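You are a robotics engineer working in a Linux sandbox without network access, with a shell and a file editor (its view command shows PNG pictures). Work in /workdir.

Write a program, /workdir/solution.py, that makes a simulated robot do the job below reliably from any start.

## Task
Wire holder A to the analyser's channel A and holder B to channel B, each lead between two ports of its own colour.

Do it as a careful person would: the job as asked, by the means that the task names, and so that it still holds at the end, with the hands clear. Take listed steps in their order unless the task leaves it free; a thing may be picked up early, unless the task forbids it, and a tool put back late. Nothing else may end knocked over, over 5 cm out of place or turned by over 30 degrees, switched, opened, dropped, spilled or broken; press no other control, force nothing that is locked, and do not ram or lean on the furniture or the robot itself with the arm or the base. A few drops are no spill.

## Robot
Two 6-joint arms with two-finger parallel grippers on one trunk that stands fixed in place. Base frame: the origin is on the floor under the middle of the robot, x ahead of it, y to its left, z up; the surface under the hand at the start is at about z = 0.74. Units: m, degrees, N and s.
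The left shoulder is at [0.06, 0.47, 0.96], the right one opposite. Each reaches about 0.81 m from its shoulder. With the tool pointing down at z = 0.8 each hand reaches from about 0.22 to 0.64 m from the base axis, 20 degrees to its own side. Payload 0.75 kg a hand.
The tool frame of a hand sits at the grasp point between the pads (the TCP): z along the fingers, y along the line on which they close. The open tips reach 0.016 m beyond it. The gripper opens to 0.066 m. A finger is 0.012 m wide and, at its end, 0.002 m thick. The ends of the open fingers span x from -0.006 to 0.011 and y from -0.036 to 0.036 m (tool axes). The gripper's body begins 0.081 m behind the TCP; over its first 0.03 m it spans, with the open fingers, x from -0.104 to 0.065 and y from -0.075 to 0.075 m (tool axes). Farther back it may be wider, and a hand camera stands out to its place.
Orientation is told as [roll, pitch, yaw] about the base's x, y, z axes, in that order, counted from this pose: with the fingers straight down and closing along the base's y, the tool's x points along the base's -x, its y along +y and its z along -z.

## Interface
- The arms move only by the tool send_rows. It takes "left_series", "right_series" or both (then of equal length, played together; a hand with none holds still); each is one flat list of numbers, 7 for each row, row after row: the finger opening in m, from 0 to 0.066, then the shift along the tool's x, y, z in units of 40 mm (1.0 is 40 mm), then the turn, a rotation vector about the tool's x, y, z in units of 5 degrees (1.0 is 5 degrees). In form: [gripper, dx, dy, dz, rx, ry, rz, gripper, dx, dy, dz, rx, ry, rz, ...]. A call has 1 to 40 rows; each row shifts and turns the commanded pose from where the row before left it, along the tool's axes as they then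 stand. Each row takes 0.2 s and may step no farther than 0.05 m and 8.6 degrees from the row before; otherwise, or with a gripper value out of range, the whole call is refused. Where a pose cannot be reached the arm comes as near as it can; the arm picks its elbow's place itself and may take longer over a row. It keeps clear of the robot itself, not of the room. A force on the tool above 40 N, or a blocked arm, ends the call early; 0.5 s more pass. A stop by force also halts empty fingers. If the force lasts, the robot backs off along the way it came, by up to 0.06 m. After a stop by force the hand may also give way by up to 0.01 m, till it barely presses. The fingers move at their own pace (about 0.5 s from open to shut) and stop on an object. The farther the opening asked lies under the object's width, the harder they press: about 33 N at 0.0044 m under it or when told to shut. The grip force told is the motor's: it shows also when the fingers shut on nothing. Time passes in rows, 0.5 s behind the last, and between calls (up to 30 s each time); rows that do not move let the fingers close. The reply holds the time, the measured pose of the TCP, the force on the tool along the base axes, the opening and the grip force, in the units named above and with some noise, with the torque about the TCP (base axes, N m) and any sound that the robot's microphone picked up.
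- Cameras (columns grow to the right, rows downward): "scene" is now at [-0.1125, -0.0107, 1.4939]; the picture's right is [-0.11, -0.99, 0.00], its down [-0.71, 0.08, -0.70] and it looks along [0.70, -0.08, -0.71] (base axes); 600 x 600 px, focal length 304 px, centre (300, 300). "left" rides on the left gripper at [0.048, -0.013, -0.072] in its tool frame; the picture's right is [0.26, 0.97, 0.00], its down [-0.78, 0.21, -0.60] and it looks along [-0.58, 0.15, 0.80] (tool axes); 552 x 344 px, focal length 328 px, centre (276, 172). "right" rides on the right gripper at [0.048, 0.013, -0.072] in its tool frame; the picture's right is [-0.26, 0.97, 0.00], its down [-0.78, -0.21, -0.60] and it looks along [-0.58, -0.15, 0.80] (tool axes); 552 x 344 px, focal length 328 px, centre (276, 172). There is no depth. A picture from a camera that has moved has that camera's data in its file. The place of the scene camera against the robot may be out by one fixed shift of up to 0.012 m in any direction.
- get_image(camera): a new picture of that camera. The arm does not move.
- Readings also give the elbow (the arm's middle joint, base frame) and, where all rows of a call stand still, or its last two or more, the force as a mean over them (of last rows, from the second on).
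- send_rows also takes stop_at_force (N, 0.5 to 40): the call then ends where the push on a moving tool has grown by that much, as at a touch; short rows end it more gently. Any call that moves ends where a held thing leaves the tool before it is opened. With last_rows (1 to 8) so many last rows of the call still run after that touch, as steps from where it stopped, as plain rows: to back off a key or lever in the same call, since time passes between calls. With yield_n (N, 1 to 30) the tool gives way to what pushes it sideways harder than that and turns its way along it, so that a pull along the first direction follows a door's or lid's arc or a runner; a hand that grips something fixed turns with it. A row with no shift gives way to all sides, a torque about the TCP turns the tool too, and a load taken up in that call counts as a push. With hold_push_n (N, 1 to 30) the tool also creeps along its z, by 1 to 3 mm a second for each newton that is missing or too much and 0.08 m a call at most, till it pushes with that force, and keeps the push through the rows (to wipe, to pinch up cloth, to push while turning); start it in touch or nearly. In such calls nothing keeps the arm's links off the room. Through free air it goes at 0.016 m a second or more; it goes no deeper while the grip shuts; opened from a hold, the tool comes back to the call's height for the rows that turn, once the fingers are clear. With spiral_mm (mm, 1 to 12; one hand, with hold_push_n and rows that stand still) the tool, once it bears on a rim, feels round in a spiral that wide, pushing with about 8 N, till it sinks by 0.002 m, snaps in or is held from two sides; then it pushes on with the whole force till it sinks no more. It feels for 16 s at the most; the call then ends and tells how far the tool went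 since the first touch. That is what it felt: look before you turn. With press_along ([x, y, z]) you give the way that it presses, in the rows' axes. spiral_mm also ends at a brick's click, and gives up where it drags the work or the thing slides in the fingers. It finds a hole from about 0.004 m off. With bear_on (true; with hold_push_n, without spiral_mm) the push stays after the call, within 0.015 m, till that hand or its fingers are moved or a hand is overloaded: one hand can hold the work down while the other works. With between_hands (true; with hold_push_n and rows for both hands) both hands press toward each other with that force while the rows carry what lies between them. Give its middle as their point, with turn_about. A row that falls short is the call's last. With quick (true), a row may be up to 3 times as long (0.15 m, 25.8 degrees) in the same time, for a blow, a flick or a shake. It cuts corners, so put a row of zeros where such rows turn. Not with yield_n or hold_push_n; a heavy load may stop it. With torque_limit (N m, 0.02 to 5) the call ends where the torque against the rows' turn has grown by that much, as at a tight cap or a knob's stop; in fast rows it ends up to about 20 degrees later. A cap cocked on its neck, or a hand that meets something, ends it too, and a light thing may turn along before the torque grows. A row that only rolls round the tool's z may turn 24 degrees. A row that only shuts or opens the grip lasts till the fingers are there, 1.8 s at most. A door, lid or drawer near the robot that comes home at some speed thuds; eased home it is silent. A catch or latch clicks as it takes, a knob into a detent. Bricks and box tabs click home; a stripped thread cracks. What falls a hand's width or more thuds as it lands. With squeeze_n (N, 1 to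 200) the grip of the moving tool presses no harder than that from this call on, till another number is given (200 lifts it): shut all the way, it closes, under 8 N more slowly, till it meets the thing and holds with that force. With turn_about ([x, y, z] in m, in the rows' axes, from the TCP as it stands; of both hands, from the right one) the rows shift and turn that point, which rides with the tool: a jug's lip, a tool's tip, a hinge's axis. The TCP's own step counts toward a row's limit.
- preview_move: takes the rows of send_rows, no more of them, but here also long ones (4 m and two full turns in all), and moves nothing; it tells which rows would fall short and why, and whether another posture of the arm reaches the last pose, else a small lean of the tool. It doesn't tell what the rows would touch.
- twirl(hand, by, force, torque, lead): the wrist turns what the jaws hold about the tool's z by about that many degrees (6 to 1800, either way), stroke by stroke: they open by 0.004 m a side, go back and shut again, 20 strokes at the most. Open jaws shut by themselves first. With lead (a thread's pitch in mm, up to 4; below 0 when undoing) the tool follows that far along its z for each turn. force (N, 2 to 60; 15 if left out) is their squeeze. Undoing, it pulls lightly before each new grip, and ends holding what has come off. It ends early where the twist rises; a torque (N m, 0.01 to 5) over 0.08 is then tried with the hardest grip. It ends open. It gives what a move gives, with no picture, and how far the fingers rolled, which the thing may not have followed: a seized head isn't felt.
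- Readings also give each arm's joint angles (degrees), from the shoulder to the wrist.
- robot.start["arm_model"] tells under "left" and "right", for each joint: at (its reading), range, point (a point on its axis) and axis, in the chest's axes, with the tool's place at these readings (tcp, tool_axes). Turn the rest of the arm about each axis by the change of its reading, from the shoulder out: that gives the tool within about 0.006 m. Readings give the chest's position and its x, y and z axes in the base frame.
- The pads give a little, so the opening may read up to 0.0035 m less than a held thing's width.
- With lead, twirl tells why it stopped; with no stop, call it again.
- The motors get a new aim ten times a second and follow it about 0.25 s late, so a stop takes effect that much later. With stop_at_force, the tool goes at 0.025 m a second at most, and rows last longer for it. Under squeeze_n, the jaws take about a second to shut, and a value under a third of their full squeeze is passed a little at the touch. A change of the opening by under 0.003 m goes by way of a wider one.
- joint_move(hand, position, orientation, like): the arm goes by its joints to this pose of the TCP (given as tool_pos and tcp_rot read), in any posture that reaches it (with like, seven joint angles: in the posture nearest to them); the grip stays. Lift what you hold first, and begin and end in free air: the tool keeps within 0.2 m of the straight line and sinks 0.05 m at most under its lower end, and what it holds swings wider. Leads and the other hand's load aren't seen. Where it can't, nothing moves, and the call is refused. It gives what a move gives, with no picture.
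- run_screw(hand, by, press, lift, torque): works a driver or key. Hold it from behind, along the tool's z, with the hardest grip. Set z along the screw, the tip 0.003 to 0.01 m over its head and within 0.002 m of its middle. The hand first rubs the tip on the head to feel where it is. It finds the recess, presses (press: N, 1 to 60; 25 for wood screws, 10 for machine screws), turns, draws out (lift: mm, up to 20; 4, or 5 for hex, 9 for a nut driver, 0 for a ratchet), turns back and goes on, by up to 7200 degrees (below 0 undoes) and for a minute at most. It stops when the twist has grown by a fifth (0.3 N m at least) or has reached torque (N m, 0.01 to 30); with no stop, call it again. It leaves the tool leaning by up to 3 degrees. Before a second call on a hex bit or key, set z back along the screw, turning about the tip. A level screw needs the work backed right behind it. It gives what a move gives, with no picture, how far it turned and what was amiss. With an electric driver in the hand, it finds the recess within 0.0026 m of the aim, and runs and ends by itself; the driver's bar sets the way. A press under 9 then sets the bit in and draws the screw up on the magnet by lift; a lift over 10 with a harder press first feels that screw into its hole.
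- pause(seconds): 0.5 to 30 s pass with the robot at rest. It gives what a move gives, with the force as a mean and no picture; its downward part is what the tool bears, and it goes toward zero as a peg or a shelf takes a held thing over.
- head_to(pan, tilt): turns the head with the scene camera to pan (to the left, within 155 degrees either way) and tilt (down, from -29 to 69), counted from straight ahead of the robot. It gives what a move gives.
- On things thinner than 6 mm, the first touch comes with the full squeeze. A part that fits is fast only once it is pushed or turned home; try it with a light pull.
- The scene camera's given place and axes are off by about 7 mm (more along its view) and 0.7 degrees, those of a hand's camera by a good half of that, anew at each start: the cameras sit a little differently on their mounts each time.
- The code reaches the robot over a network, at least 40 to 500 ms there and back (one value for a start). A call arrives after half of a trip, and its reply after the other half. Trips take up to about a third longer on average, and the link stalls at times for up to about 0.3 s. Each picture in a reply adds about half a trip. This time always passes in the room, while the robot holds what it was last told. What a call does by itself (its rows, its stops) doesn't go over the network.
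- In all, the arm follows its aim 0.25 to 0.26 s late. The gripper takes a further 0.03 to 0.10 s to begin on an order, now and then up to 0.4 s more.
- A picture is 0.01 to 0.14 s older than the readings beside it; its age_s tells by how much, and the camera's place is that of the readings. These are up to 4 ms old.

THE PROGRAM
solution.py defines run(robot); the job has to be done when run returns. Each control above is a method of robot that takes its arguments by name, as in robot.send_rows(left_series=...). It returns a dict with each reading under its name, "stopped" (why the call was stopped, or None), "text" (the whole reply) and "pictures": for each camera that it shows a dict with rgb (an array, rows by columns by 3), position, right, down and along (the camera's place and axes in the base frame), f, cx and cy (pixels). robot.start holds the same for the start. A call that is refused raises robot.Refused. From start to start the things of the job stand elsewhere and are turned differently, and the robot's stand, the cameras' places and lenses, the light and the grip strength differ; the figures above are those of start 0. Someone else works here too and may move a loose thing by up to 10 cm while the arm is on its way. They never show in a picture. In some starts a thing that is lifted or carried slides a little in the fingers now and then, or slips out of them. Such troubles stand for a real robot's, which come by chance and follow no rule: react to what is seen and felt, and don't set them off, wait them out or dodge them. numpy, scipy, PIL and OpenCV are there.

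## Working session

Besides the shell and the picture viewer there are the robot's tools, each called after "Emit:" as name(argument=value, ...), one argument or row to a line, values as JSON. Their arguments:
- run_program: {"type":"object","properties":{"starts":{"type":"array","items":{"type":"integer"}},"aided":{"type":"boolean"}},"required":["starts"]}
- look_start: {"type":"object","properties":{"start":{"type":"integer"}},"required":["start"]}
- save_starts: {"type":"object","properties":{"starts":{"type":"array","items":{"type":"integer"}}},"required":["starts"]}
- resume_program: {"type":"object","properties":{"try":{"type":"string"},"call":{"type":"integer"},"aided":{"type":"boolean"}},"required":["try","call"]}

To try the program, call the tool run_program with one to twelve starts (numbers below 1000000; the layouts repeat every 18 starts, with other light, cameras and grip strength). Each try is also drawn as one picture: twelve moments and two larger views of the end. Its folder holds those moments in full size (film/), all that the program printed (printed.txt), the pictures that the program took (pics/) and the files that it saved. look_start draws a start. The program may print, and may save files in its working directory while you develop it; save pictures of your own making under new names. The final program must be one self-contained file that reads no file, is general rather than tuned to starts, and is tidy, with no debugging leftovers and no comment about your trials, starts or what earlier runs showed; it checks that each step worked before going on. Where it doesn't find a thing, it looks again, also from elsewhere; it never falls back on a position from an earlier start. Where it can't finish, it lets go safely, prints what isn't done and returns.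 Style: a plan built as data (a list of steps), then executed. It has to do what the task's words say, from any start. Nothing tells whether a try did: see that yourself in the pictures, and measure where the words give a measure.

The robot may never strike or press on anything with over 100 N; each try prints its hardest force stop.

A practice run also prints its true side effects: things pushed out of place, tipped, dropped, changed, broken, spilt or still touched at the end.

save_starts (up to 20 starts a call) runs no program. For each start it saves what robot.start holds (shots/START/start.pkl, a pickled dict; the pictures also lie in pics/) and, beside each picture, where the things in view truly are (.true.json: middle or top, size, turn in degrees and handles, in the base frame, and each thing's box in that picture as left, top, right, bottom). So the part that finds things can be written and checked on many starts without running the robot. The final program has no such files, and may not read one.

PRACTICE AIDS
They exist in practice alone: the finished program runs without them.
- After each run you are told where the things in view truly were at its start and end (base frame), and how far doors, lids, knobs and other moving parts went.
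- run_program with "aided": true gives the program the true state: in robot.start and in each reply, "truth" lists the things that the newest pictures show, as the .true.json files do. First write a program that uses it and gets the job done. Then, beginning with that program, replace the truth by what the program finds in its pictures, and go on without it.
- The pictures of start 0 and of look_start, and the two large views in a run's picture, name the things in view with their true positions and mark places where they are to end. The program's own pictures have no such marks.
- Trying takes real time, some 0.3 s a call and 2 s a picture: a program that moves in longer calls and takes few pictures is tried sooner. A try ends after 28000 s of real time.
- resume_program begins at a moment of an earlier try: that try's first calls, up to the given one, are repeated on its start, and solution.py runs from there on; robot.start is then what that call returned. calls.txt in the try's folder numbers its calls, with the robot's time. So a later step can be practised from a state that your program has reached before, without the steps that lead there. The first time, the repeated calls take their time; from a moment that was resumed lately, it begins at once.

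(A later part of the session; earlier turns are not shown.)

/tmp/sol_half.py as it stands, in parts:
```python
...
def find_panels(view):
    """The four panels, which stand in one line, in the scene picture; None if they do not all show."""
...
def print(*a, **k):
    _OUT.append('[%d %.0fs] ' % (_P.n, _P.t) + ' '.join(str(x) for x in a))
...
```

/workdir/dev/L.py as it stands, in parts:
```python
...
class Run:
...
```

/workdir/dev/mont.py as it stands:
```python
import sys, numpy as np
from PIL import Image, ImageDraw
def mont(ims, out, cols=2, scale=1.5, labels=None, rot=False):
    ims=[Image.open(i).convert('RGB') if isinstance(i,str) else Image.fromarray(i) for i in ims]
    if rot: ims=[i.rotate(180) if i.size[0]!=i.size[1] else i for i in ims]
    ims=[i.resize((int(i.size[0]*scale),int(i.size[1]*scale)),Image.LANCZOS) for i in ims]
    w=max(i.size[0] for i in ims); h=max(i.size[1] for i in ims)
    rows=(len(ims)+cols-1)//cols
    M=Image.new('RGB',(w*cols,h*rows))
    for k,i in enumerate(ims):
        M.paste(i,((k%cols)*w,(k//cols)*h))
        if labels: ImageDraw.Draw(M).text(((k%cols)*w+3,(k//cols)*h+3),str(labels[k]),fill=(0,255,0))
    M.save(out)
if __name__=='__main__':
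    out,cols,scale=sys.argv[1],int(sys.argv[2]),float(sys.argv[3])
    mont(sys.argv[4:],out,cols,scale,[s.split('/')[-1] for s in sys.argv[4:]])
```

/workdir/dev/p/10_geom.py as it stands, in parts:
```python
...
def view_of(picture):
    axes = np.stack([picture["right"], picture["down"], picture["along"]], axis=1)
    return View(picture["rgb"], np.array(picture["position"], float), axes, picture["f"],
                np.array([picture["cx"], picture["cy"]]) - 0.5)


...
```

View /workdir/runs/018_start221/film.png

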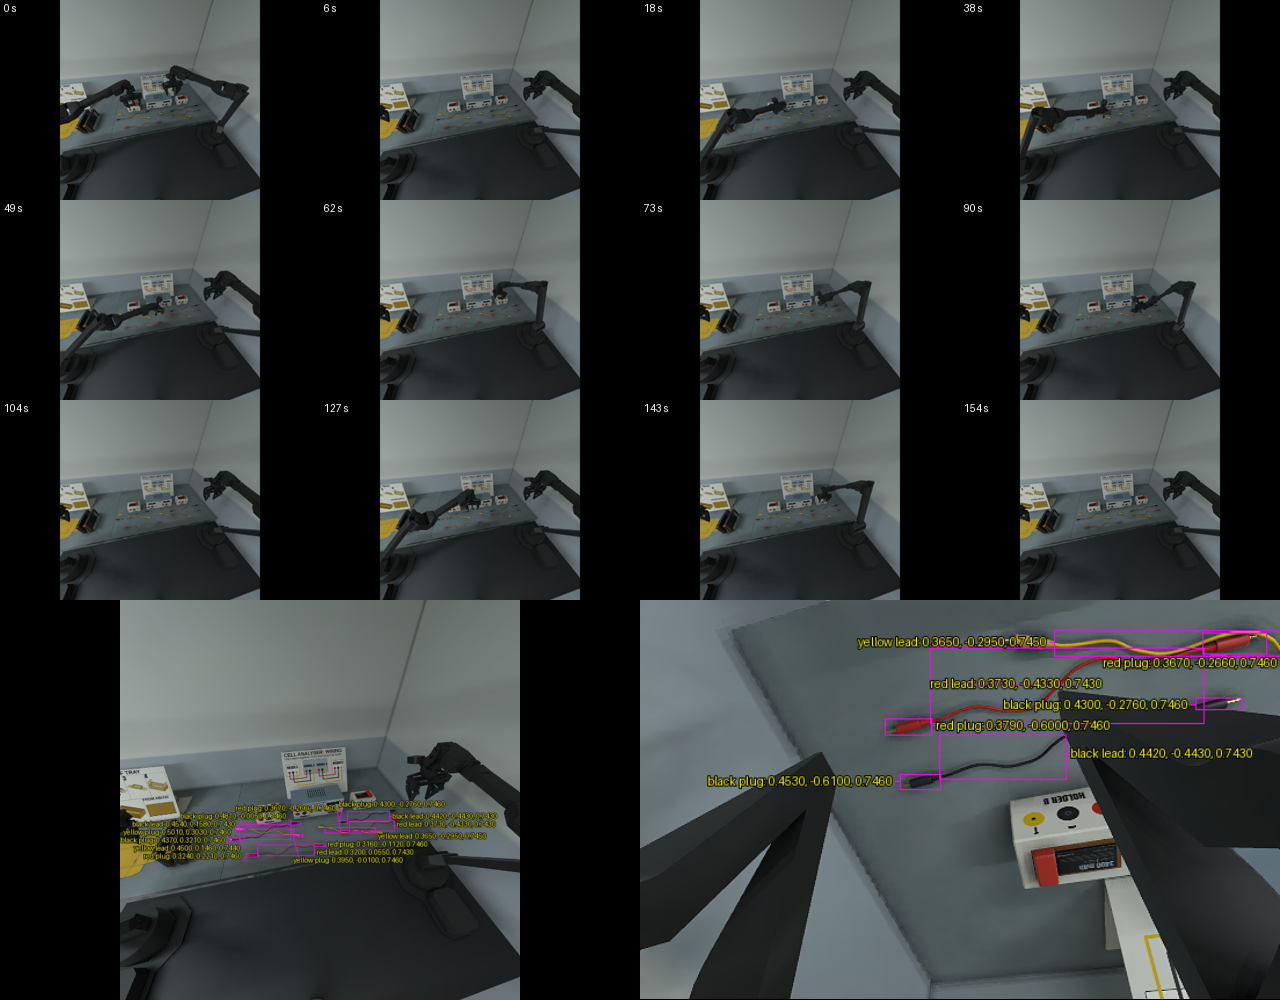

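```bash
cd /workdir/dev; ls ../runs/018_start221/pics | head -4; cat ../runs/018_start221/pics/*scene*.json | head -c 500; echo; cat > t_scene.py <<'E'
from L import *
import json
E=[]
for p in sorted(glob.glob('/workdir/runs/01[4-9]_*')):
    r=Run(p.split('/')[-1]); f=sorted(glob.glob(p+'/pics/*scene.png'))[-1]
    P=dict([d for n,k,d in r.log if n=='get_image' and k['camera']=='scene'][-1]['pictures']['scene']); P['rgb']=np.array(Image.open(f).convert('RGB'))
    pan=find_panels(view_of(P)); 
    if not r.arms['left'].errors.any(): continue
    e=np.array([a.middle-b.middle for a,b in zip(pan,r.panels)])[:,:2]*1000; E.append(e)
    cal=[l for l in open(p+'/out.txt') if 'cal' in l][0].strip().split('cal')[1]
    print(p[-3:],e[:,0].round(0),e[:,1].round(0),cal,end=' | ' if len(E)%2 else '\n')
E=np.array(E); print(E.mean(0).round(1).T,E.std(0).round(1).T)
E
python3 t_scene.py
```

```text
000_left.json
000_left.png
000_right.json
000_right.png
{"position": [-0.1113, -0.0197, 1.4981], "right": [-0.2014, -0.9795, 0.0], "down": [-0.6681, 0.1373, -0.7313], "along": [0.7163, -0.1473, -0.682], "f": 238.3, "cx": 300.0, "cy": 300.0, "age_s": 0.025}{"position": [-0.1114, -0.0197, 1.4981], "right": [-0.2014, -0.9795, 0.0], "down": [-0.6681, 0.1374, -0.7313], "along": [0.7163, -0.1473, -0.682], "f": 238.3, "cx": 300.0, "cy": 300.0, "age_s": 0.02}
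t10 [-2. -1. -0.  3.] [5. 6. 6. 2.]  True [10, 8] | t11 [-7. -6. -6. -5.] [ -8.  -8.  -9. -10.]  True [10, 9]
t12 [-1. -1. -0.  0.] [-2.  1.  4.  7.]  True [10, 10] | t13 [0. 3. 5. 6.] [9. 9. 8. 8.]  True [10, 9]
rt5 [-2. -1. -1. -1.] [3. 1. 0. 1.]  True [10, 9] | rt8 [-17. -16. -15. -15.] [-1.  2.  5.  8.]  True [10, 10]
t14 [-0. -0. -1. -1.] [-5. -5. -4. -4.]  True [10, 10] | t15 [-12. -12. -13. -12.] [4. 3. 4. 3.]  True [10, 8]
t16 [5. 3. 3. 4.] [-16. -15. -16. -17.]  True [8, 8] | t17 [ 1. -1. -2. -3.] [-3. -1.  0.  0.]  True [10, 10]
108 [-7. -6. -4. -1.] [-2.  2.  4.  7.]  True [10, 9] | 109 [ -7.  -9. -10. -11.] [ 0.  0.  1. -1.]  True [10, 9]
110 [3. 4. 5. 7.] [ -6.  -7.  -8. -10.]  True [6, 9] | 111 [2. 2. 3. 4.] [8. 6. 4. 1.]  True [10, 8]
112 [16. 14. 14. 13.] [ 8.  4.  1. -1.]  True [10, 9] | 114 [-13. -13. -12. -12.] [-10.  -7.  -5.  -4.]  True [10, 9]
115 [ 0. -2. -4. -7.] [10.  9.  9. 12.]  True [10, 9] | 117 [ 0.  1.  0. -1.] [13. 10. 10.  9.]  True [10, 9]
200 [-1. -2. -3. -4.] [5. 3. 2. 1.]  True [7, 9] | 201 [13.  8.  6.  3.] [ 1. -1. -0. -0.]  True [10, 8]
202 [-8. -7. -8. -7.] [-8. -7. -6. -7.]  True [10, 9] | 203 [12. 11. 11. 11.] [  2.  -2.  -6. -12.]  True [10, 7]
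204 [-4. -4. -4. -4.] [ -7.  -8.  -9. -11.]  True [10, 9] | 205 [ 4.  7.  9. 13.] [-11. -12. -14. -20.]  True [10, 7]
206 [-22.   2.   3.   3.] [7. 5. 4. 2.]  True [10, 10] | 207 [-4. -3. -2. -1.] [-5. -3. -2. -1.]  True [10, 9]
208 [16. 17. 16. 16.] [-2. -3. -3. -4.]  True [10, 9] | 209 [3. 3. 3. 3.] [ -1.  -4.  -8. -11.]  True [10, 9]
210 [7. 7. 5. 4.] [ 1.  3.  6. 11.]  True [10, 10] | 211 [5. 5. 5. 4.] [-3. -2. -1. -2.]  True [10, 9]
212 [-7. -6. -5. -2.] [ 7.  3.  1. -3.]  True [10, 10] | 213 [4. 2. 3. 3.] [4. 5. 5. 6.]  True [10, 8]
214 [-7. -5. -4. -2.] [-10. -13. -17. -24.]  True [9, 7] | 215 [5. 5. 4. 2.] [ 4.  1. -1. -2.]  True [10, 10]
216 [0. 1. 2. 4.] [ 12.   4.  -2. -11.]  True [10, 9] | 217 [ 5.  1. -2. -5.] [  2.  -3.  -5. -10.]  True [10, 9]
226 [-3. -3. -2. -1.] [ 3.  0. -2. -6.]  True [10, 7] | [[-0.6 -0.1 -0.   0.2]
 [ 0.2 -0.7 -1.2 -2.5]] [[8.2 6.9 6.8 6.9]
 [6.8 6.1 6.6 8.4]]
```

```bash
cd /workdir/dev; wc -l p/*.py; cat build.sh; cat p/10_geom.py p/20_arm.py
```

```text
  198 p/10_geom.py
  187 p/20_arm.py
  173 p/30_ports.py
  251 p/40_plugs.py
   99 p/45_hold.py
  110 p/50_room.py
  340 p/60_plan.py
  418 p/70_job.py
 1776 total
#!/bin/bash
cd /workdir
case $1 in
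 exp) cat dev/p/[1-5]*.py dev/exp_common.py dev/exp.py dev/devlog.py > solution.py;;
 dev) cat dev/p/*.py dev/devlog.py > solution.py;;
 final) cat dev/p/*.py > solution.py;;
esac
python3 -m py_compile solution.py
"""Wires holder A to channel A and holder B to channel B, each with a red, a black and a yellow lead.

The scene camera finds the four rows of ports, and the hand cameras calibrate both arms on them. Then, lead by lead,
the bench is mapped and a plan is made as a list of steps (Take, Seat, LayDown, Drag, DrawOut), which is carried out.
A step that fails its check raises a Setback, and the plan is made anew. At the end every port is looked at.
"""
import itertools
from dataclasses import dataclass

import cv2
import numpy as np
from scipy.optimize import least_squares
from scipy.sparse import coo_matrix
from scipy.sparse.csgraph import dijkstra
from scipy.spatial.distance import cdist
from scipy.spatial.transform import Rotation

# The bench and the equipment (metres).
TABLE_Z = 0.74
PORT_Z = TABLE_Z + 0.045
PORT_PITCH = 0.04
DISC_RADIUS = 0.0124
COLOURS = ("red", "black", "yellow")
PANELS = ("holder A", "channel A", "channel B", "holder B")
PLUG_RADIUS = 0.006
HALF_BODY = 0.014
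BOOT_LENGTH = 0.010
PIN_LENGTH = {"red": 0.016, "black": 0.016, "yellow": 0.014}
PLUG_Z = TABLE_Z + PLUG_RADIUS
CABLE_RADIUS = 0.0023
CABLE_LENGTH = 0.3
BENCH_DEPTH = 0.266
LOOP_REACH = (0.14, 0.178)  # out from the panels and to each side, with room for the fingers

# The robot. Joint angles are kept in radians, each counted about a +y or +z axis.
SIDES = {"left": 1.0, "right": -1.0}
ELBOW_OFFSET, UPPER_ARM, FOREARM, HAND = 0.0595, 0.3, 0.3, 0.1997
JOINT_LOW = np.radians([-150, -95, 12, -150, 14, -170])
JOINT_HIGH = np.radians([150, 67.5, 172, 150, 122, 170])
LAG_LEAST = np.radians([0.12, 0.7, 0.3, 0.15, 0.2, 0.12])  # how far friction keeps a joint behind
LAG_MOST = np.radians([0.35, 1.5, 0.7, 0.5, 0.55, 0.5])
STIFFNESS = np.array([135.0, 260.0, 400.0, 70.0, 200.0, 30.0])  # N m per radian
BLOCKED = 26  # newtons; more than the joints' friction ever shows as
WIDE_OPEN = 0.066
FINGER_HEEL = np.array([0.008, 0.0, 0.016])
TOOL_DOWN = np.diag([-1.0, 1.0, -1.0])
UP = np.array([0.0, 0.0, 1.0])


# ---------------------------------------------------------------- geometry

def rot_x(a):
    c, s = np.cos(a), np.sin(a)
    return np.array([[1.0, 0, 0], [0, c, -s], [0, s, c]])


def rot_y(a):
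    c, s = np.cos(a), np.sin(a)
    return np.array([[c, 0, s], [0, 1.0, 0], [-s, 0, c]])


def rot_z(a):
    c, s = np.cos(a), np.sin(a)
    return np.array([[c, -s, 0], [s, c, 0], [0, 0, 1.0]])


def turn_by(vector):
    return cv2.Rodrigues(np.asarray(vector, float))[0]


def turn_between(a, b):
    """The rotation vector, in the axes of a, that turns a into b."""
    return Rotation.from_matrix(a.T @ b).as_rotvec()


def heading(yaw):
    return np.array([np.cos(yaw), np.sin(yaw), 0.0])


def wrap(angle):
    return (angle + np.pi) % (2 * np.pi) - np.pi


def unit(v):
    return v / np.linalg.norm(v, axis=-1, keepdims=True)


def distance(a, b):
    return float(np.linalg.norm(np.asarray(a) - b))


def tool_axes(yaw, tilt, roll=0.0):
    """Fingers tilted forward from straight down, rolled about the heading, then turned to it."""
    return rot_z(yaw) @ rot_x(roll) @ rot_y(-tilt) @ TOOL_DOWN


def tool_angles(axes):
    """The yaw, tilt and roll that tool_axes takes."""
    yaw, roll, pitch = Rotation.from_matrix(axes @ TOOL_DOWN).as_euler("ZXY")
    return np.array([yaw, -pitch, roll])


def forward(shoulder, q):
    upper = rot_z(q[0]) @ rot_y(q[1])
    fore = upper @ rot_y(q[2])
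    axes = fore @ rot_z(q[3]) @ rot_y(q[4]) @ rot_z(q[5])
    return shoulder + upper @ [ELBOW_OFFSET, 0, UPPER_ARM] + FOREARM * fore[:, 2] + HAND * axes[:, 2], axes


def inverse(shoulder, point, axes):
    """Joint angles (elbow up) for a tool pose, or None beyond the arm's length."""
    wrist = point - HAND * axes[:, 2] - shoulder
    link, bend = np.hypot(ELBOW_OFFSET, UPPER_ARM), np.arctan2(ELBOW_OFFSET, UPPER_ARM)
    cosine = (wrist @ wrist - link ** 2 - FOREARM ** 2) / (2 * link * FOREARM)
    if abs(cosine) > 1:
        return None
    elbow = np.arccos(cosine)
    waist = np.arctan2(wrist[1], wrist[0])
    lift = np.arctan2(np.hypot(*wrist[:2]), wrist[2]) - bend
    lift -= np.arctan2(FOREARM * np.sin(elbow), link + FOREARM * cosine)
    m = (rot_z(waist) @ rot_y(lift + elbow + bend)).T @ axes
    return np.array([waist, lift, elbow + bend, np.arctan2(m[1, 2], m[0, 2]),
                     np.arccos(np.clip(m[2, 2], -1, 1)), np.arctan2(m[2, 1], -m[2, 0])])


def swing(start, goal):
    """About how far the hand turns about the upright between two postures."""
    return (goal[0] - goal[5]) - (start[0] - start[5])


def sag(q):
    """How far the arm's weight draws each joint past its command."""
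    reach = np.hypot(*forward(np.zeros(3), q)[0][:2])
    return np.radians([0, 2.6 * reach, 0.43, 0, 0, 0])


@dataclass
class View:
    """A picture with its camera's place; the columns of axes are right, down and along."""
    rgb: np.ndarray
    place: np.ndarray
    axes: np.ndarray
    focal: float
    centre: np.ndarray

    def local(self, points):
        return (np.asarray(points) - self.place) @ self.axes

    def pixel(self, points):
        p = self.local(points)
        return p[..., :2] / np.maximum(p[..., 2:], 1e-3) * self.focal + self.centre

    def ray(self, pixels):
        p = (np.asarray(pixels, float) - self.centre) / self.focal
        return p @ self.axes[:, :2].T + self.axes[:, 2]

    def at_height(self, pixels, z):
        ray = self.ray(pixels)
        return self.place + ray * ((z - self.place[2]) / ray[..., 2:])

    def shows(self, points, margin=0):
        p = self.pixel(points)
        return np.all((p >= margin) & (p <= np.array(self.rgb.shape[1::-1]) - 1 - margin), axis=-1)


def view_of(picture):
    axes = np.stack([picture["right"], picture["down"], picture["along"]], axis=1)
    return View(picture["rgb"], np.array(picture["position"], float), axes, picture["f"],
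                np.array([picture["cx"], picture["cy"]]) - 0.5)


@dataclass
class Panel:
    """A row of three ports: red, black, yellow from left to right. Plugs go in along yaw."""
    name: str
    middle: np.ndarray
    yaw: float

    def port(self, colour):
        return self.middle + (COLOURS.index(colour) - 1) * PORT_PITCH * heading(self.yaw - np.pi / 2)


@dataclass(frozen=True)
class Port:
    panel: int
    colour: str

    def __str__(self):
        return f"the {self.colour} port of {PANELS[self.panel]}"

    def partner(self):
        """The port that the other end of this port's lead belongs in."""
        return Port(self.panel ^ 1, self.colour)


ALL_PORTS = [Port(panel, colour) for panel in range(len(PANELS)) for colour in COLOURS]


# ---------------------------------------------------------------- the arms

class Setback(Exception):
    """A step did not work; the plan is made anew from what is seen."""


class Arm:
    """One arm, moved in the bench's frame through a calibrated model of its joints."""

    def __init__(self, robot, side, sounds):
        self.robot, self.side, self.sign = robot, side, SIDES[side]
        self.sounds = sounds  # a plug snaps when it comes home and pops when it is pulled out
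        self.shoulder = np.array([0.06, 0.47 * self.sign, 0.96])
        self.errors = np.zeros(15)  # joint offsets, camera shift, camera turn, shoulder shift
        along = unit(np.array([-0.5767, 0.1528 * self.sign, 0.8025]))
        right = unit(np.array([0.1528 * self.sign, 0.5767, 0.0]))
        self.mount = np.stack([right, np.cross(along, right), along], axis=1)
        self.mount_place = np.array([0.0483, -0.0129 * self.sign, -0.0725])
        self.grip = WIDE_OPEN
        self.lag = np.zeros(6)  # how far friction kept each joint behind in the last free move
        self.stops = 0
        self.read(robot.start)
        self.command = self.q

    def read(self, reply):
        self.reply = self.listen(reply)
        axes = Rotation.from_euler("xyz", reply[self.side + "_tcp_rot"], degrees=True).as_matrix() @ TOOL_DOWN
        self.q = inverse(self.shoulder, np.array(reply[self.side + "_tool_pos"]), axes)
        if self.q is None:
            mirror = [-self.sign, 1, 1, -self.sign, 1, -self.sign]
            self.q = np.radians(np.delete(reply[self.side + "_joint angles"], 2)) * mirror
        self.width = reply[self.side + "_gripper_width"]
        self.force = np.array(reply[self.side + "_ft_force"])

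    def listen(self, reply):
        heard = reply.get("text", "").partition("heard:")[2]
        self.sounds.update(sound for sound in ("snap", "pop") if sound in heard)
        return reply

    def pose(self, q=None, errors=None):
        e = self.errors if errors is None else errors
        return forward(self.shoulder + e[12:], (self.q if q is None else q) + e[:6])

    def camera_in_hand(self, errors=None):
        e = self.errors if errors is None else errors
        return self.mount_place + e[6:9], turn_by(e[9:12]) @ self.mount

    def camera(self, q=None, errors=None):
        point, axes = self.pose(q, errors)
        place, turn = self.camera_in_hand(errors)
        return point + axes @ place, axes @ turn

    def solve(self, point, axes):
        """The joint readings for a true pose, or None where it is out of reach."""
        q = inverse(self.shoulder + self.errors[12:], np.asarray(point), axes)
        if q is None:
            return None
        q = q - self.errors[:6]
        return q if np.all((q > JOINT_LOW) & (q < JOINT_HIGH)) else None

    def jacobian(self, q):
        """How the tool shifts and turns, in the bench's axes, with each joint."""
        point, axes = self.pose(q)
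        nearby = [self.pose(q + step) for step in 1e-5 * np.eye(6)]
        return np.array([np.r_[p - point, axes @ turn_between(axes, a)] for p, a in nearby]).T / 1e-5

    def aim(self, target, axes, reach, row=172):
        """The pose in which the camera sees a target from a distance, in a row of its picture."""
        place, turn = self.camera_in_hand()
        return target - axes @ (place + reach * unit(turn @ [0.0, (row - 172) / 328, 1.0])), axes

    def picture(self):
        view = view_of(self.listen(self.robot.get_image(camera=self.side))["pictures"][self.side])
        view.place, view.axes = self.camera()
        return view

    def commanded_pose(self, command):
        return forward(self.shoulder, command - sag(command))

    def renew_command(self):
        """Command the present pose outright: rows only add to the command, which any stop changes for both arms."""
        command = self.q + self.lag
        point, axes = self.commanded_pose(command)
        turn = Rotation.from_matrix(axes @ TOOL_DOWN).as_euler("xyz", degrees=True)
        try:
            self.read(self.robot.joint_move(hand=self.side, position=point.tolist(), orientation=turn.tolist(),
                                            like=list(self.reply[self.side + "_joint angles"])))
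        except self.robot.Refused:
            return
        self.command = self.q + sag(self.q) if self.reply["stopped"] else command

    def send(self, commands, grips, touching=False):
        """Play commanded joint angles as rows, and note how far each joint stays behind."""
        point, axes = self.commanded_pose(self.command)
        rows = []
        for command, grip in zip(commands, grips):
            goal, goal_axes = self.commanded_pose(command)
            turn = turn_between(axes, goal_axes)
            parts = int(max(distance(goal, point) / 0.048, np.degrees(np.linalg.norm(turn)) / 8.3)) + 1
            for _ in range(parts):
                rows.append([grip, *(axes.T @ (goal - point) / parts / 0.04), *(np.degrees(turn) / parts / 5)])
                axes = axes @ turn_by(turn / parts)
            point = goal
        self.grip = grips[-1]
        for first in range(0, len(rows), 40):
            series = [float(v) for row in rows[first:first + 40] for v in row]
            self.read(self.robot.send_rows(**{self.side + "_series": series}))
            if self.reply["stopped"] or "out of reach" in self.reply["text"]:
                self.command = self.q + sag(self.q)
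                self.stops += 1
                return False
        self.command = commands[-1]
        if not touching:
            self.lag = np.clip(wrap(self.command - self.q), -LAG_MOST, LAG_MOST)
        return True

    def follow(self, targets, grip=None, rest=0):
        """Pass through joint readings, leading each joint by what its friction takes away."""
        q, lag, commands = self.q, self.lag, []
        for target in targets:
            step = target - q
            moving = np.abs(step) > np.radians(0.03)
            lead = np.where(step > 0, np.maximum(lag, LAG_LEAST), np.minimum(lag, -LAG_LEAST))
            q, lag = np.where(moving, target, q), np.where(moving, lead, lag)
            commands.append(q + lag)
        commands += commands[-1:] * rest
        return self.send(commands, [self.grip if grip is None else grip] * len(commands))

    def line(self, point, axes, start, step):
        """Joint readings up to a pose: along a straight line where the wrist allows it, else evenly."""
        goal = self.solve(point, axes)
        if goal is None:
            return None
        origin, origin_axes = self.pose(start)
        before = tool_angles(origin_axes)
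        change = wrap(tool_angles(axes) - before)
        change[0] += 2 * np.pi * np.round((swing(start, goal) - change[0]) / (2 * np.pi))
        count = int(max(distance(point, origin) / step, np.linalg.norm(change) / (step * 4))) + 1
        shares = np.arange(1, count + 1) / count
        way = [self.solve(origin + t * (point - origin), tool_axes(*(before + t * change))) for t in shares]
        if any(q is None for q in way) or np.abs(np.diff([start] + way, axis=0)).max() > 0.5:
            count = max(count, int(np.abs(goal - start).max() / (step * 5)) + 1)
            way = list(np.linspace(start, goal, count + 1)[1:])
        return way

    def way(self, poses, step=0.03):
        """Joint readings along straight ways through poses, or None if one is out of reach."""
        way = [self.q]
        for point, axes in poses:
            part = self.line(point, axes, way[-1], step)
            if part is None:
                return None
            way += part
        return way[1:]

    def go(self, way, **options):
        if way is None:
            raise Setback(f"the {self.side} arm cannot reach its goal")
        if not self.follow(way, **options):
            raise Setback(f"the {self.side} arm was stopped on its way: {self.reply['stopped']}")

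    def move(self, *poses, step=0.03, **options):
        self.go(self.way(poses, step), **options)

    def settle(self, point, axes, tolerance, tries=3):
        """Go to a pose close by, correcting what the joints fall short, unless blocked; tell what is left."""
        for _ in range(tries):
            self.move((point, axes), step=0.006)
            if distance(self.pose()[0], point) < tolerance or np.linalg.norm(self.force) > BLOCKED:
                break
        return self.pose()[0] - point

        """Stop pressing on what the hand touches, then open or shut the fingers."""
        grips = [self.grip] + [opening] * (3 if opening else 5)
        self.send([self.q] * len(grips), grips, touching=True)

    def relax(self):
        """Stop pressing on what the hand touches."""
        self.send([self.q], [self.grip])


def hand_view(arm, view):
    """The same picture with its camera placed in the tool frame."""
    return View(view.rgb, *arm.camera_in_hand(), view.focal, view.centre)
```

```bash
cd /workdir/dev; cat p/30_ports.py p/50_room.py
```

```text
# ---------------------------------------------------------------- seeing the ports

def sample(image, pixels):
    """Bilinear samples of an image at an array of pixel positions."""
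    pixels = np.asarray(pixels, np.float32)
    grid = pixels if pixels.ndim == 3 else pixels.reshape(1, -1, 2)
    values = cv2.remap(image, grid[..., 0], grid[..., 1], cv2.INTER_LINEAR, borderMode=cv2.BORDER_REPLICATE)
    return values.reshape(pixels.shape[:-1] + image.shape[2:])


def balanced(view):
    """The picture with its colour cast taken out, so that the bench is a middling grey."""
    image = view.rgb.astype(np.float32)
    pixels = image[::4, ::4].reshape(-1, 3)
    light = pixels.sum(axis=1)
    return image * (110 / np.maximum(np.median(pixels[light >= np.median(light)], axis=0), 10))


def bright_colour_masks(image, ratio=1.45):
    r, g, b = image.transpose(2, 0, 1)
    return {"red": (r > ratio * g) & (r > ratio * b) & (r > 30),
            "yellow": (g > ratio * b) & (r > ratio * b) & (r < 1.6 * g) & (r > 40)}


def port_rows(view, ratio):
    """The middles of all rows of a red, a black and a yellow spot that are spaced like ports."""
    image = balanced(view)
    grey = image.mean(axis=2)
    spots = {}
    for colour, mask in bright_colour_masks(image, ratio).items():
        _, _, stats, middles = cv2.connectedComponentsWithStats(mask.astype(np.uint8))
        spots[colour] = [m for m, s in zip(middles[1:], stats[1:]) if 3 <= s[4] <= 100 and s[2] < 14]
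    rows = []
    for red, yellow in itertools.product(spots["red"], spots["yellow"]):
        left, right = view.at_height([red, yellow], PORT_Z)
        span = right - left
        gap, black, other_gap = sample(grey, red + np.outer([0.25, 0.5, 0.75], yellow - red))
        if (abs(np.linalg.norm(span) - 2 * PORT_PITCH) < 0.01 and span[1] < -0.06 and left[0] < 0.75
                and black < 0.7 * min(gap, other_gap)):
            rows.append((left + right) / 2)
    return sorted(rows, key=lambda middle: -middle[1])


def find_panels(view):
    """The four panels, which stand in one line, in the scene picture; None if they do not all show."""
    for ratio in (1.6, 1.4, 1.9, 1.25):
        for rows in itertools.combinations(port_rows(view, ratio), len(PANELS)):
            span = rows[-1] - rows[0]
            yaw = np.arctan2(span[0], -span[1])
            if np.ptp(np.array(rows) @ heading(yaw)) < 0.02 and np.diff(rows, axis=0)[:, 1].max() < -0.1:
                return [Panel(name, middle, yaw) for name, middle in zip(PANELS, rows)]
    return None


def refine_disc(image, contour):
    """The middle of a whole, dark-on-light elliptic disc to a fraction of a pixel, else None."""
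    middle, size, angle = cv2.fitEllipse(contour)
    if min(size) < 6 or max(size) > 130 or abs(cv2.contourArea(contour) / (np.pi * np.prod(size) / 4) - 1) > 0.05:
        return None
    turn = rot_z(np.radians(angle))[:2, :2]
    round_it = np.linspace(0, 2 * np.pi, 32, endpoint=False)
    circle = np.stack([np.cos(round_it), np.sin(round_it)], axis=1)
    rim, outward = (circle * size / 2) @ turn.T + middle, unit((circle / size) @ turn.T)
    if rim.min() < 4 or np.any(rim.max(axis=0) > np.array(image.shape[1::-1]) - 5):
        return None
    across = np.linspace(-3, 3.5, 27)
    profiles = sample(image, rim[:, None] + outward[:, None] * across[:, None])
    inside, outside = np.median(profiles[:, 0], axis=0), np.median(profiles[:, -1], axis=0)
    if outside.mean() < 1.15 * inside.mean() or outside.min() < 0.65 * outside.max():
        return None
    share = (profiles - inside) @ (outside - inside) / np.sum((outside - inside) ** 2)
    clean = (np.abs(share[:, 0]) < 0.25) & (np.abs(share[:, -1] - 1) < 0.25)
    if clean.mean() < 0.85:
        return None
    share = share[clean]
    share = (share - share[:, :1]) / (share[:, -1:] - share[:, :1])
    depth = across[-1] - (share[:, 1:] + share[:, :-1]).sum(axis=1) / 2 * (across[1] - across[0])
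    edge = rim[clean] + outward[clean] * depth[:, None]
    middle, size, angle = cv2.fitEllipse(edge.astype(np.float32))
    radii = np.linalg.norm((edge - middle) @ rot_z(np.radians(angle))[:2, :2] / size, axis=1)
    return np.array(middle) if radii.std() * min(size) < 0.3 else None


def find_discs(view):
    """The colour and pixel of every port that a hand picture shows whole."""
    image = balanced(view)
    smooth = cv2.GaussianBlur(image, (0, 0), 0.7)
    grey = smooth.mean(axis=2)
    masks = bright_colour_masks(smooth)
    masks["black"] = ((grey < 0.5 * cv2.dilate(grey, np.ones((25, 25))))
                      & (smooth[..., :2].max(axis=2) < 1.4 * smooth[..., 2] + 6))
    discs = []
    for colour, mask in masks.items():
        for contour in cv2.findContours(mask.astype(np.uint8), cv2.RETR_EXTERNAL, cv2.CHAIN_APPROX_NONE)[0]:
            middle = refine_disc(image, contour) if 25 < len(contour) < 450 else None
            if middle is not None:
                discs.append((colour, middle))
    return discs


def disc_pixel(place, axes, focal, centre, panel, colour):
    """Where the middle of a port's ellipse lies in a picture."""
    middle = (panel.port(colour) - place) @ axes
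    side, up = heading(panel.yaw + np.pi / 2) @ axes, axes[2]
    pole = middle * middle[2] - DISC_RADIUS ** 2 * (side * side[2] + up * up[2])
    return pole[:2] / max(pole[2], 1e-6) * focal + centre


def match_discs(view, panels, slack=60):
    """Tell which port each disc is, allowing for one common shift of up to slack pixels."""
    discs = find_discs(view)
    expected = {c: np.array([disc_pixel(view.place, view.axes, view.focal, view.centre, p, c) for p in panels])
                for c in COLOURS}
    best, least = [], (0, 0.0)
    for colour, pixel in discs:
        for shift in pixel - expected[colour]:
            if np.linalg.norm(shift) > slack:
                continue
            gaps = [np.linalg.norm(expected[c] + shift - p, axis=1) for c, p in discs]
            pairs = [(int(g.argmin()), c, p) for g, (c, p) in zip(gaps, discs) if g.min() < 12]
            if (-len(pairs), np.linalg.norm(shift)) < least:
                best, least = pairs, (-len(pairs), np.linalg.norm(shift))
    return best


class Calibration:
    """Fits both arms' joint and camera errors, and the panels' places, to all ports seen."""

    ARM_SPREAD = np.r_[np.radians([1, 0.4, 0.4, 3, 3, 3]), [0.005] * 3, np.radians([0.35] * 3), [0.005] * 3]

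    def __init__(self, arms, panels):
        self.arms, self.panels = arms, panels
        self.rough = np.array([[*p.middle[:2], p.yaw] for p in panels])
        self.sightings = []

    def add(self, arm, view):
        pairs = match_discs(view, self.panels)
        if len(pairs) >= 2:
            self.sightings.append((arm, arm.q.copy(), view.focal, view.centre, pairs))

    def unpack(self, values):
        places = self.rough + values[30:].reshape(-1, 3)
        panels = [Panel(name, np.array([x, y, PORT_Z]), yaw) for name, (x, y, yaw) in zip(PANELS, places)]
        return {arm: values[15 * i:15 * i + 15] for i, arm in enumerate(self.arms)}, panels

    def residuals(self, values):
        errors, panels = self.unpack(values)
        parts = [errors[arm] / self.ARM_SPREAD for arm in self.arms]
        parts.append((values[30:].reshape(-1, 3) / [0.015, 0.015, 0.05]).ravel())
        analyser = heading(panels[1].yaw) @ (panels[2].middle - panels[1].middle)
        parts.append([analyser / 0.0003, (panels[1].yaw - panels[2].yaw) / 0.001])
        for arm, q, focal, centre, pairs in self.sightings:
            place, axes = arm.camera(q, errors[arm])
            parts += [(disc_pixel(place, axes, focal, centre, panels[i], c) - p) / 0.3 for i, c, p in pairs]
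        return np.concatenate(parts)

    def fit(self):
        """Correct the arms and the panels, if there are enough sightings and they agree; tell whether they do."""
        values = np.zeros(30 + self.rough.size)
        for scale in (30.0, 3.0):
            result = least_squares(self.residuals, values, loss="cauchy", f_scale=scale, x_scale=0.01,
                                   max_nfev=15, ftol=1e-4)
            values = result.x
        seen = {index for *_, pairs in self.sightings for index, _, _ in pairs}
        fewest = min(sum(sighting[0] is arm for sighting in self.sightings) for arm in self.arms)
        if len(seen) < len(PANELS) or fewest < 6 or np.median(np.abs(result.fun[len(values) + 2:])) > 1:
            return False
        errors, self.panels[:] = self.unpack(values)
        for arm in self.arms:
            arm.errors = errors[arm].copy()
        return True


# ---------------------------------------------------------------- keeping clear

def block(*spans, spacing=0.025):
    """A grid of points over a block."""
    return np.array(list(itertools.product(*(np.linspace(a, b, int(abs(b - a) / spacing) + 2) for a, b in spans))))


FINGER = np.array([[x, y * (0.002 + 0.42 * up), 0.016 - up] for up in np.arange(0, 0.072, 0.006)
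                   for x in (-0.0022 - 0.22 * up, 0.003, 0.008 + 0.22 * up) for y in (0, 1)])
HAND_BODY = np.vstack([block((-0.026, 0.022), (-0.03, 0.03), (-0.053, -0.066)),
                       block((-0.027, 0.022), (-0.075, 0.075), (-0.081, -0.104)),
                       block((-0.104, -0.07), (-0.024, 0.024), (-0.09, -0.13)),
                       block((0.04, 0.064), (-0.024, 0.024), (-0.066, -0.09)),
                       block((-0.035, 0.035), (-0.035, 0.035), (-0.13, -0.23), spacing=0.08)])


def hand_points(opening):
    """Points, in the tool frame, on the fingers, their slides and rail, the cameras and the wrist."""
    finger = FINGER + [0, opening / 2, 0]
    return np.vstack([finger, finger * [1, -1, 1], HAND_BODY])


class Room:
    """The panels, which of their ports hold a plug, and all that a hand has to keep clear of."""

    def __init__(self, panels):
        self.panels = panels
        self.plugged = set()

    def place(self, port):
        return self.panels[port.panel].port(port.colour)

    def axis(self, port):
        return heading(self.panels[port.panel].yaw)

    def plug_in(self, port):
        """A plug that is fully home in a port."""
        return Plug(port.colour, self.place(port) - HALF_BODY * self.axis(port), self.panels[port.panel].yaw, 1.2)

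    def under_loops(self, point, side):
        """From 0 at its rim to 1, how far a point lies in the place where the leads of side 0 or 1 hang when wired."""
        one, other = self.panels[2 * side:2 * side + 2]
        local = (point - (one.middle + other.middle) / 2) @ rot_z((one.yaw + other.yaw) / 2)
        return max(1 - np.linalg.norm(local[:2] / LOOP_REACH, 4), 0.0)

    def overhung(self, point, own=None):
        """Whether a lead, other than the one in a port, may already hang over a point."""
        return any(self.under_loops(point, port.panel // 2) for port in self.plugged if port != own)

    def bench(self):
        """The corners of the part of the bench on which the leads lie."""
        face = np.mean([panel.middle[0] for panel in self.panels])
        return (np.array([face - BENCH_DEPTH, self.panels[-1].middle[1] - 0.28]),
                np.array([face + 0.12, self.panels[0].middle[1] + 0.33]))

    def boxes(self):
        """Holders, analyser, seated plugs, the deck, the clutter and the side wall, as (origin, axes, low, high)."""
        holder_a, channel_a, channel_b, holder_b = self.panels
        width = distance(channel_a.middle, channel_b.middle) / 2 + 0.064
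        cases = [(holder_a.middle, holder_a.yaw, 0.066, 0.1, 0.045),
                 ((channel_a.middle + channel_b.middle) / 2, channel_a.yaw, width, 0.16, 0.075),
                 (holder_b.middle, holder_b.yaw, 0.066, 0.1, 0.045)]
        boxes = [(origin, rot_z(yaw), (0.0, -half, TABLE_Z - PORT_Z), (depth, half, top))
                 for origin, yaw, half, depth, top in cases]
        boxes += [(self.place(port), rot_z(self.panels[port.panel].yaw), (-0.038, -0.006, -0.007), (0, 0.006, 0.006))
                  for port in self.plugged]
        low, high = self.bench()
        return boxes + [(np.zeros(3), np.eye(3), (-0.3, -0.6, TABLE_Z), (0.175, 0.6, 0.84)),
                        (np.zeros(3), np.eye(3), (low[0], high[1] + 0.01, TABLE_Z), (high[0], high[1] + 0.2, 0.88)),
                        (np.zeros(3), np.eye(3), (0.1, low[1] - 0.1, TABLE_Z), (0.9, low[1] - 0.025, 1.3))]

    def distance(self, points):
        """How far each point is from the nearest box; below zero inside one."""
        origins, axes, lows, highs = (np.array(part)[:, None] for part in zip(*self.boxes()))
        local = (points - origins) @ axes[:, 0]
        outside = np.maximum(lows - local, local - highs)
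        return (np.linalg.norm(np.maximum(outside, 0), axis=-1) + np.minimum(outside.max(axis=-1), 0)).min(axis=0)

    def clearance(self, pose, opening, held=()):
        """The gap between a hand, with the points of what it holds, and the boxes."""
        points = pose[0] + np.vstack([hand_points(opening), *held]) @ pose[1].T
        return min(self.distance(points).min(), points[2 * len(FINGER):, 2].min() - TABLE_Z)

    def mask(self, view):
        """The pixels in which a box hides the bench."""
        mask = np.zeros(view.rgb.shape[:2], np.uint8)
        for origin, axes, low, high in self.boxes():
            points = origin + block(*zip(low, high), spacing=0.04) @ axes.T
            points = points[view.local(points)[:, 2] > 0.02]
            if len(points):
                cv2.fillConvexPoly(mask, cv2.convexHull(np.round(view.pixel(points)).astype(np.int32)), 1)
        return cv2.dilate(mask, np.ones((5, 5))) > 0


def seating_gap(view, room, port):
    """How far a plug stands out of its port, by where its body ends as seen from above; infinite if it is out."""
    likeness, axis, middle = plug_likeness(view, port.colour), room.axis(port), room.plug_in(port).middle
    ways = np.array([axis, unit(np.cross(axis, view.place - middle))])
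    parts = [patch(along, (-across, across)) for along, across in
             ((range(-12, -1, 2), 4.2), (range(-12, -1, 2), 7.8), (range(-21, -15), 5.0))]

    def merit(gap, aside):
        body, beside, behind = (sample(likeness, view.pixel(middle + (part + [-gap, aside]) @ ways)).mean()
                                for part in parts)
        return body - (beside + behind) / 2

    best, gap = max((merit(gap, aside), gap) for gap, aside in patch(range(-2, 18), np.arange(-4, 4.1, 0.5)))
    return gap if best > PLUG_CONTRAST[port.colour] else np.inf
```

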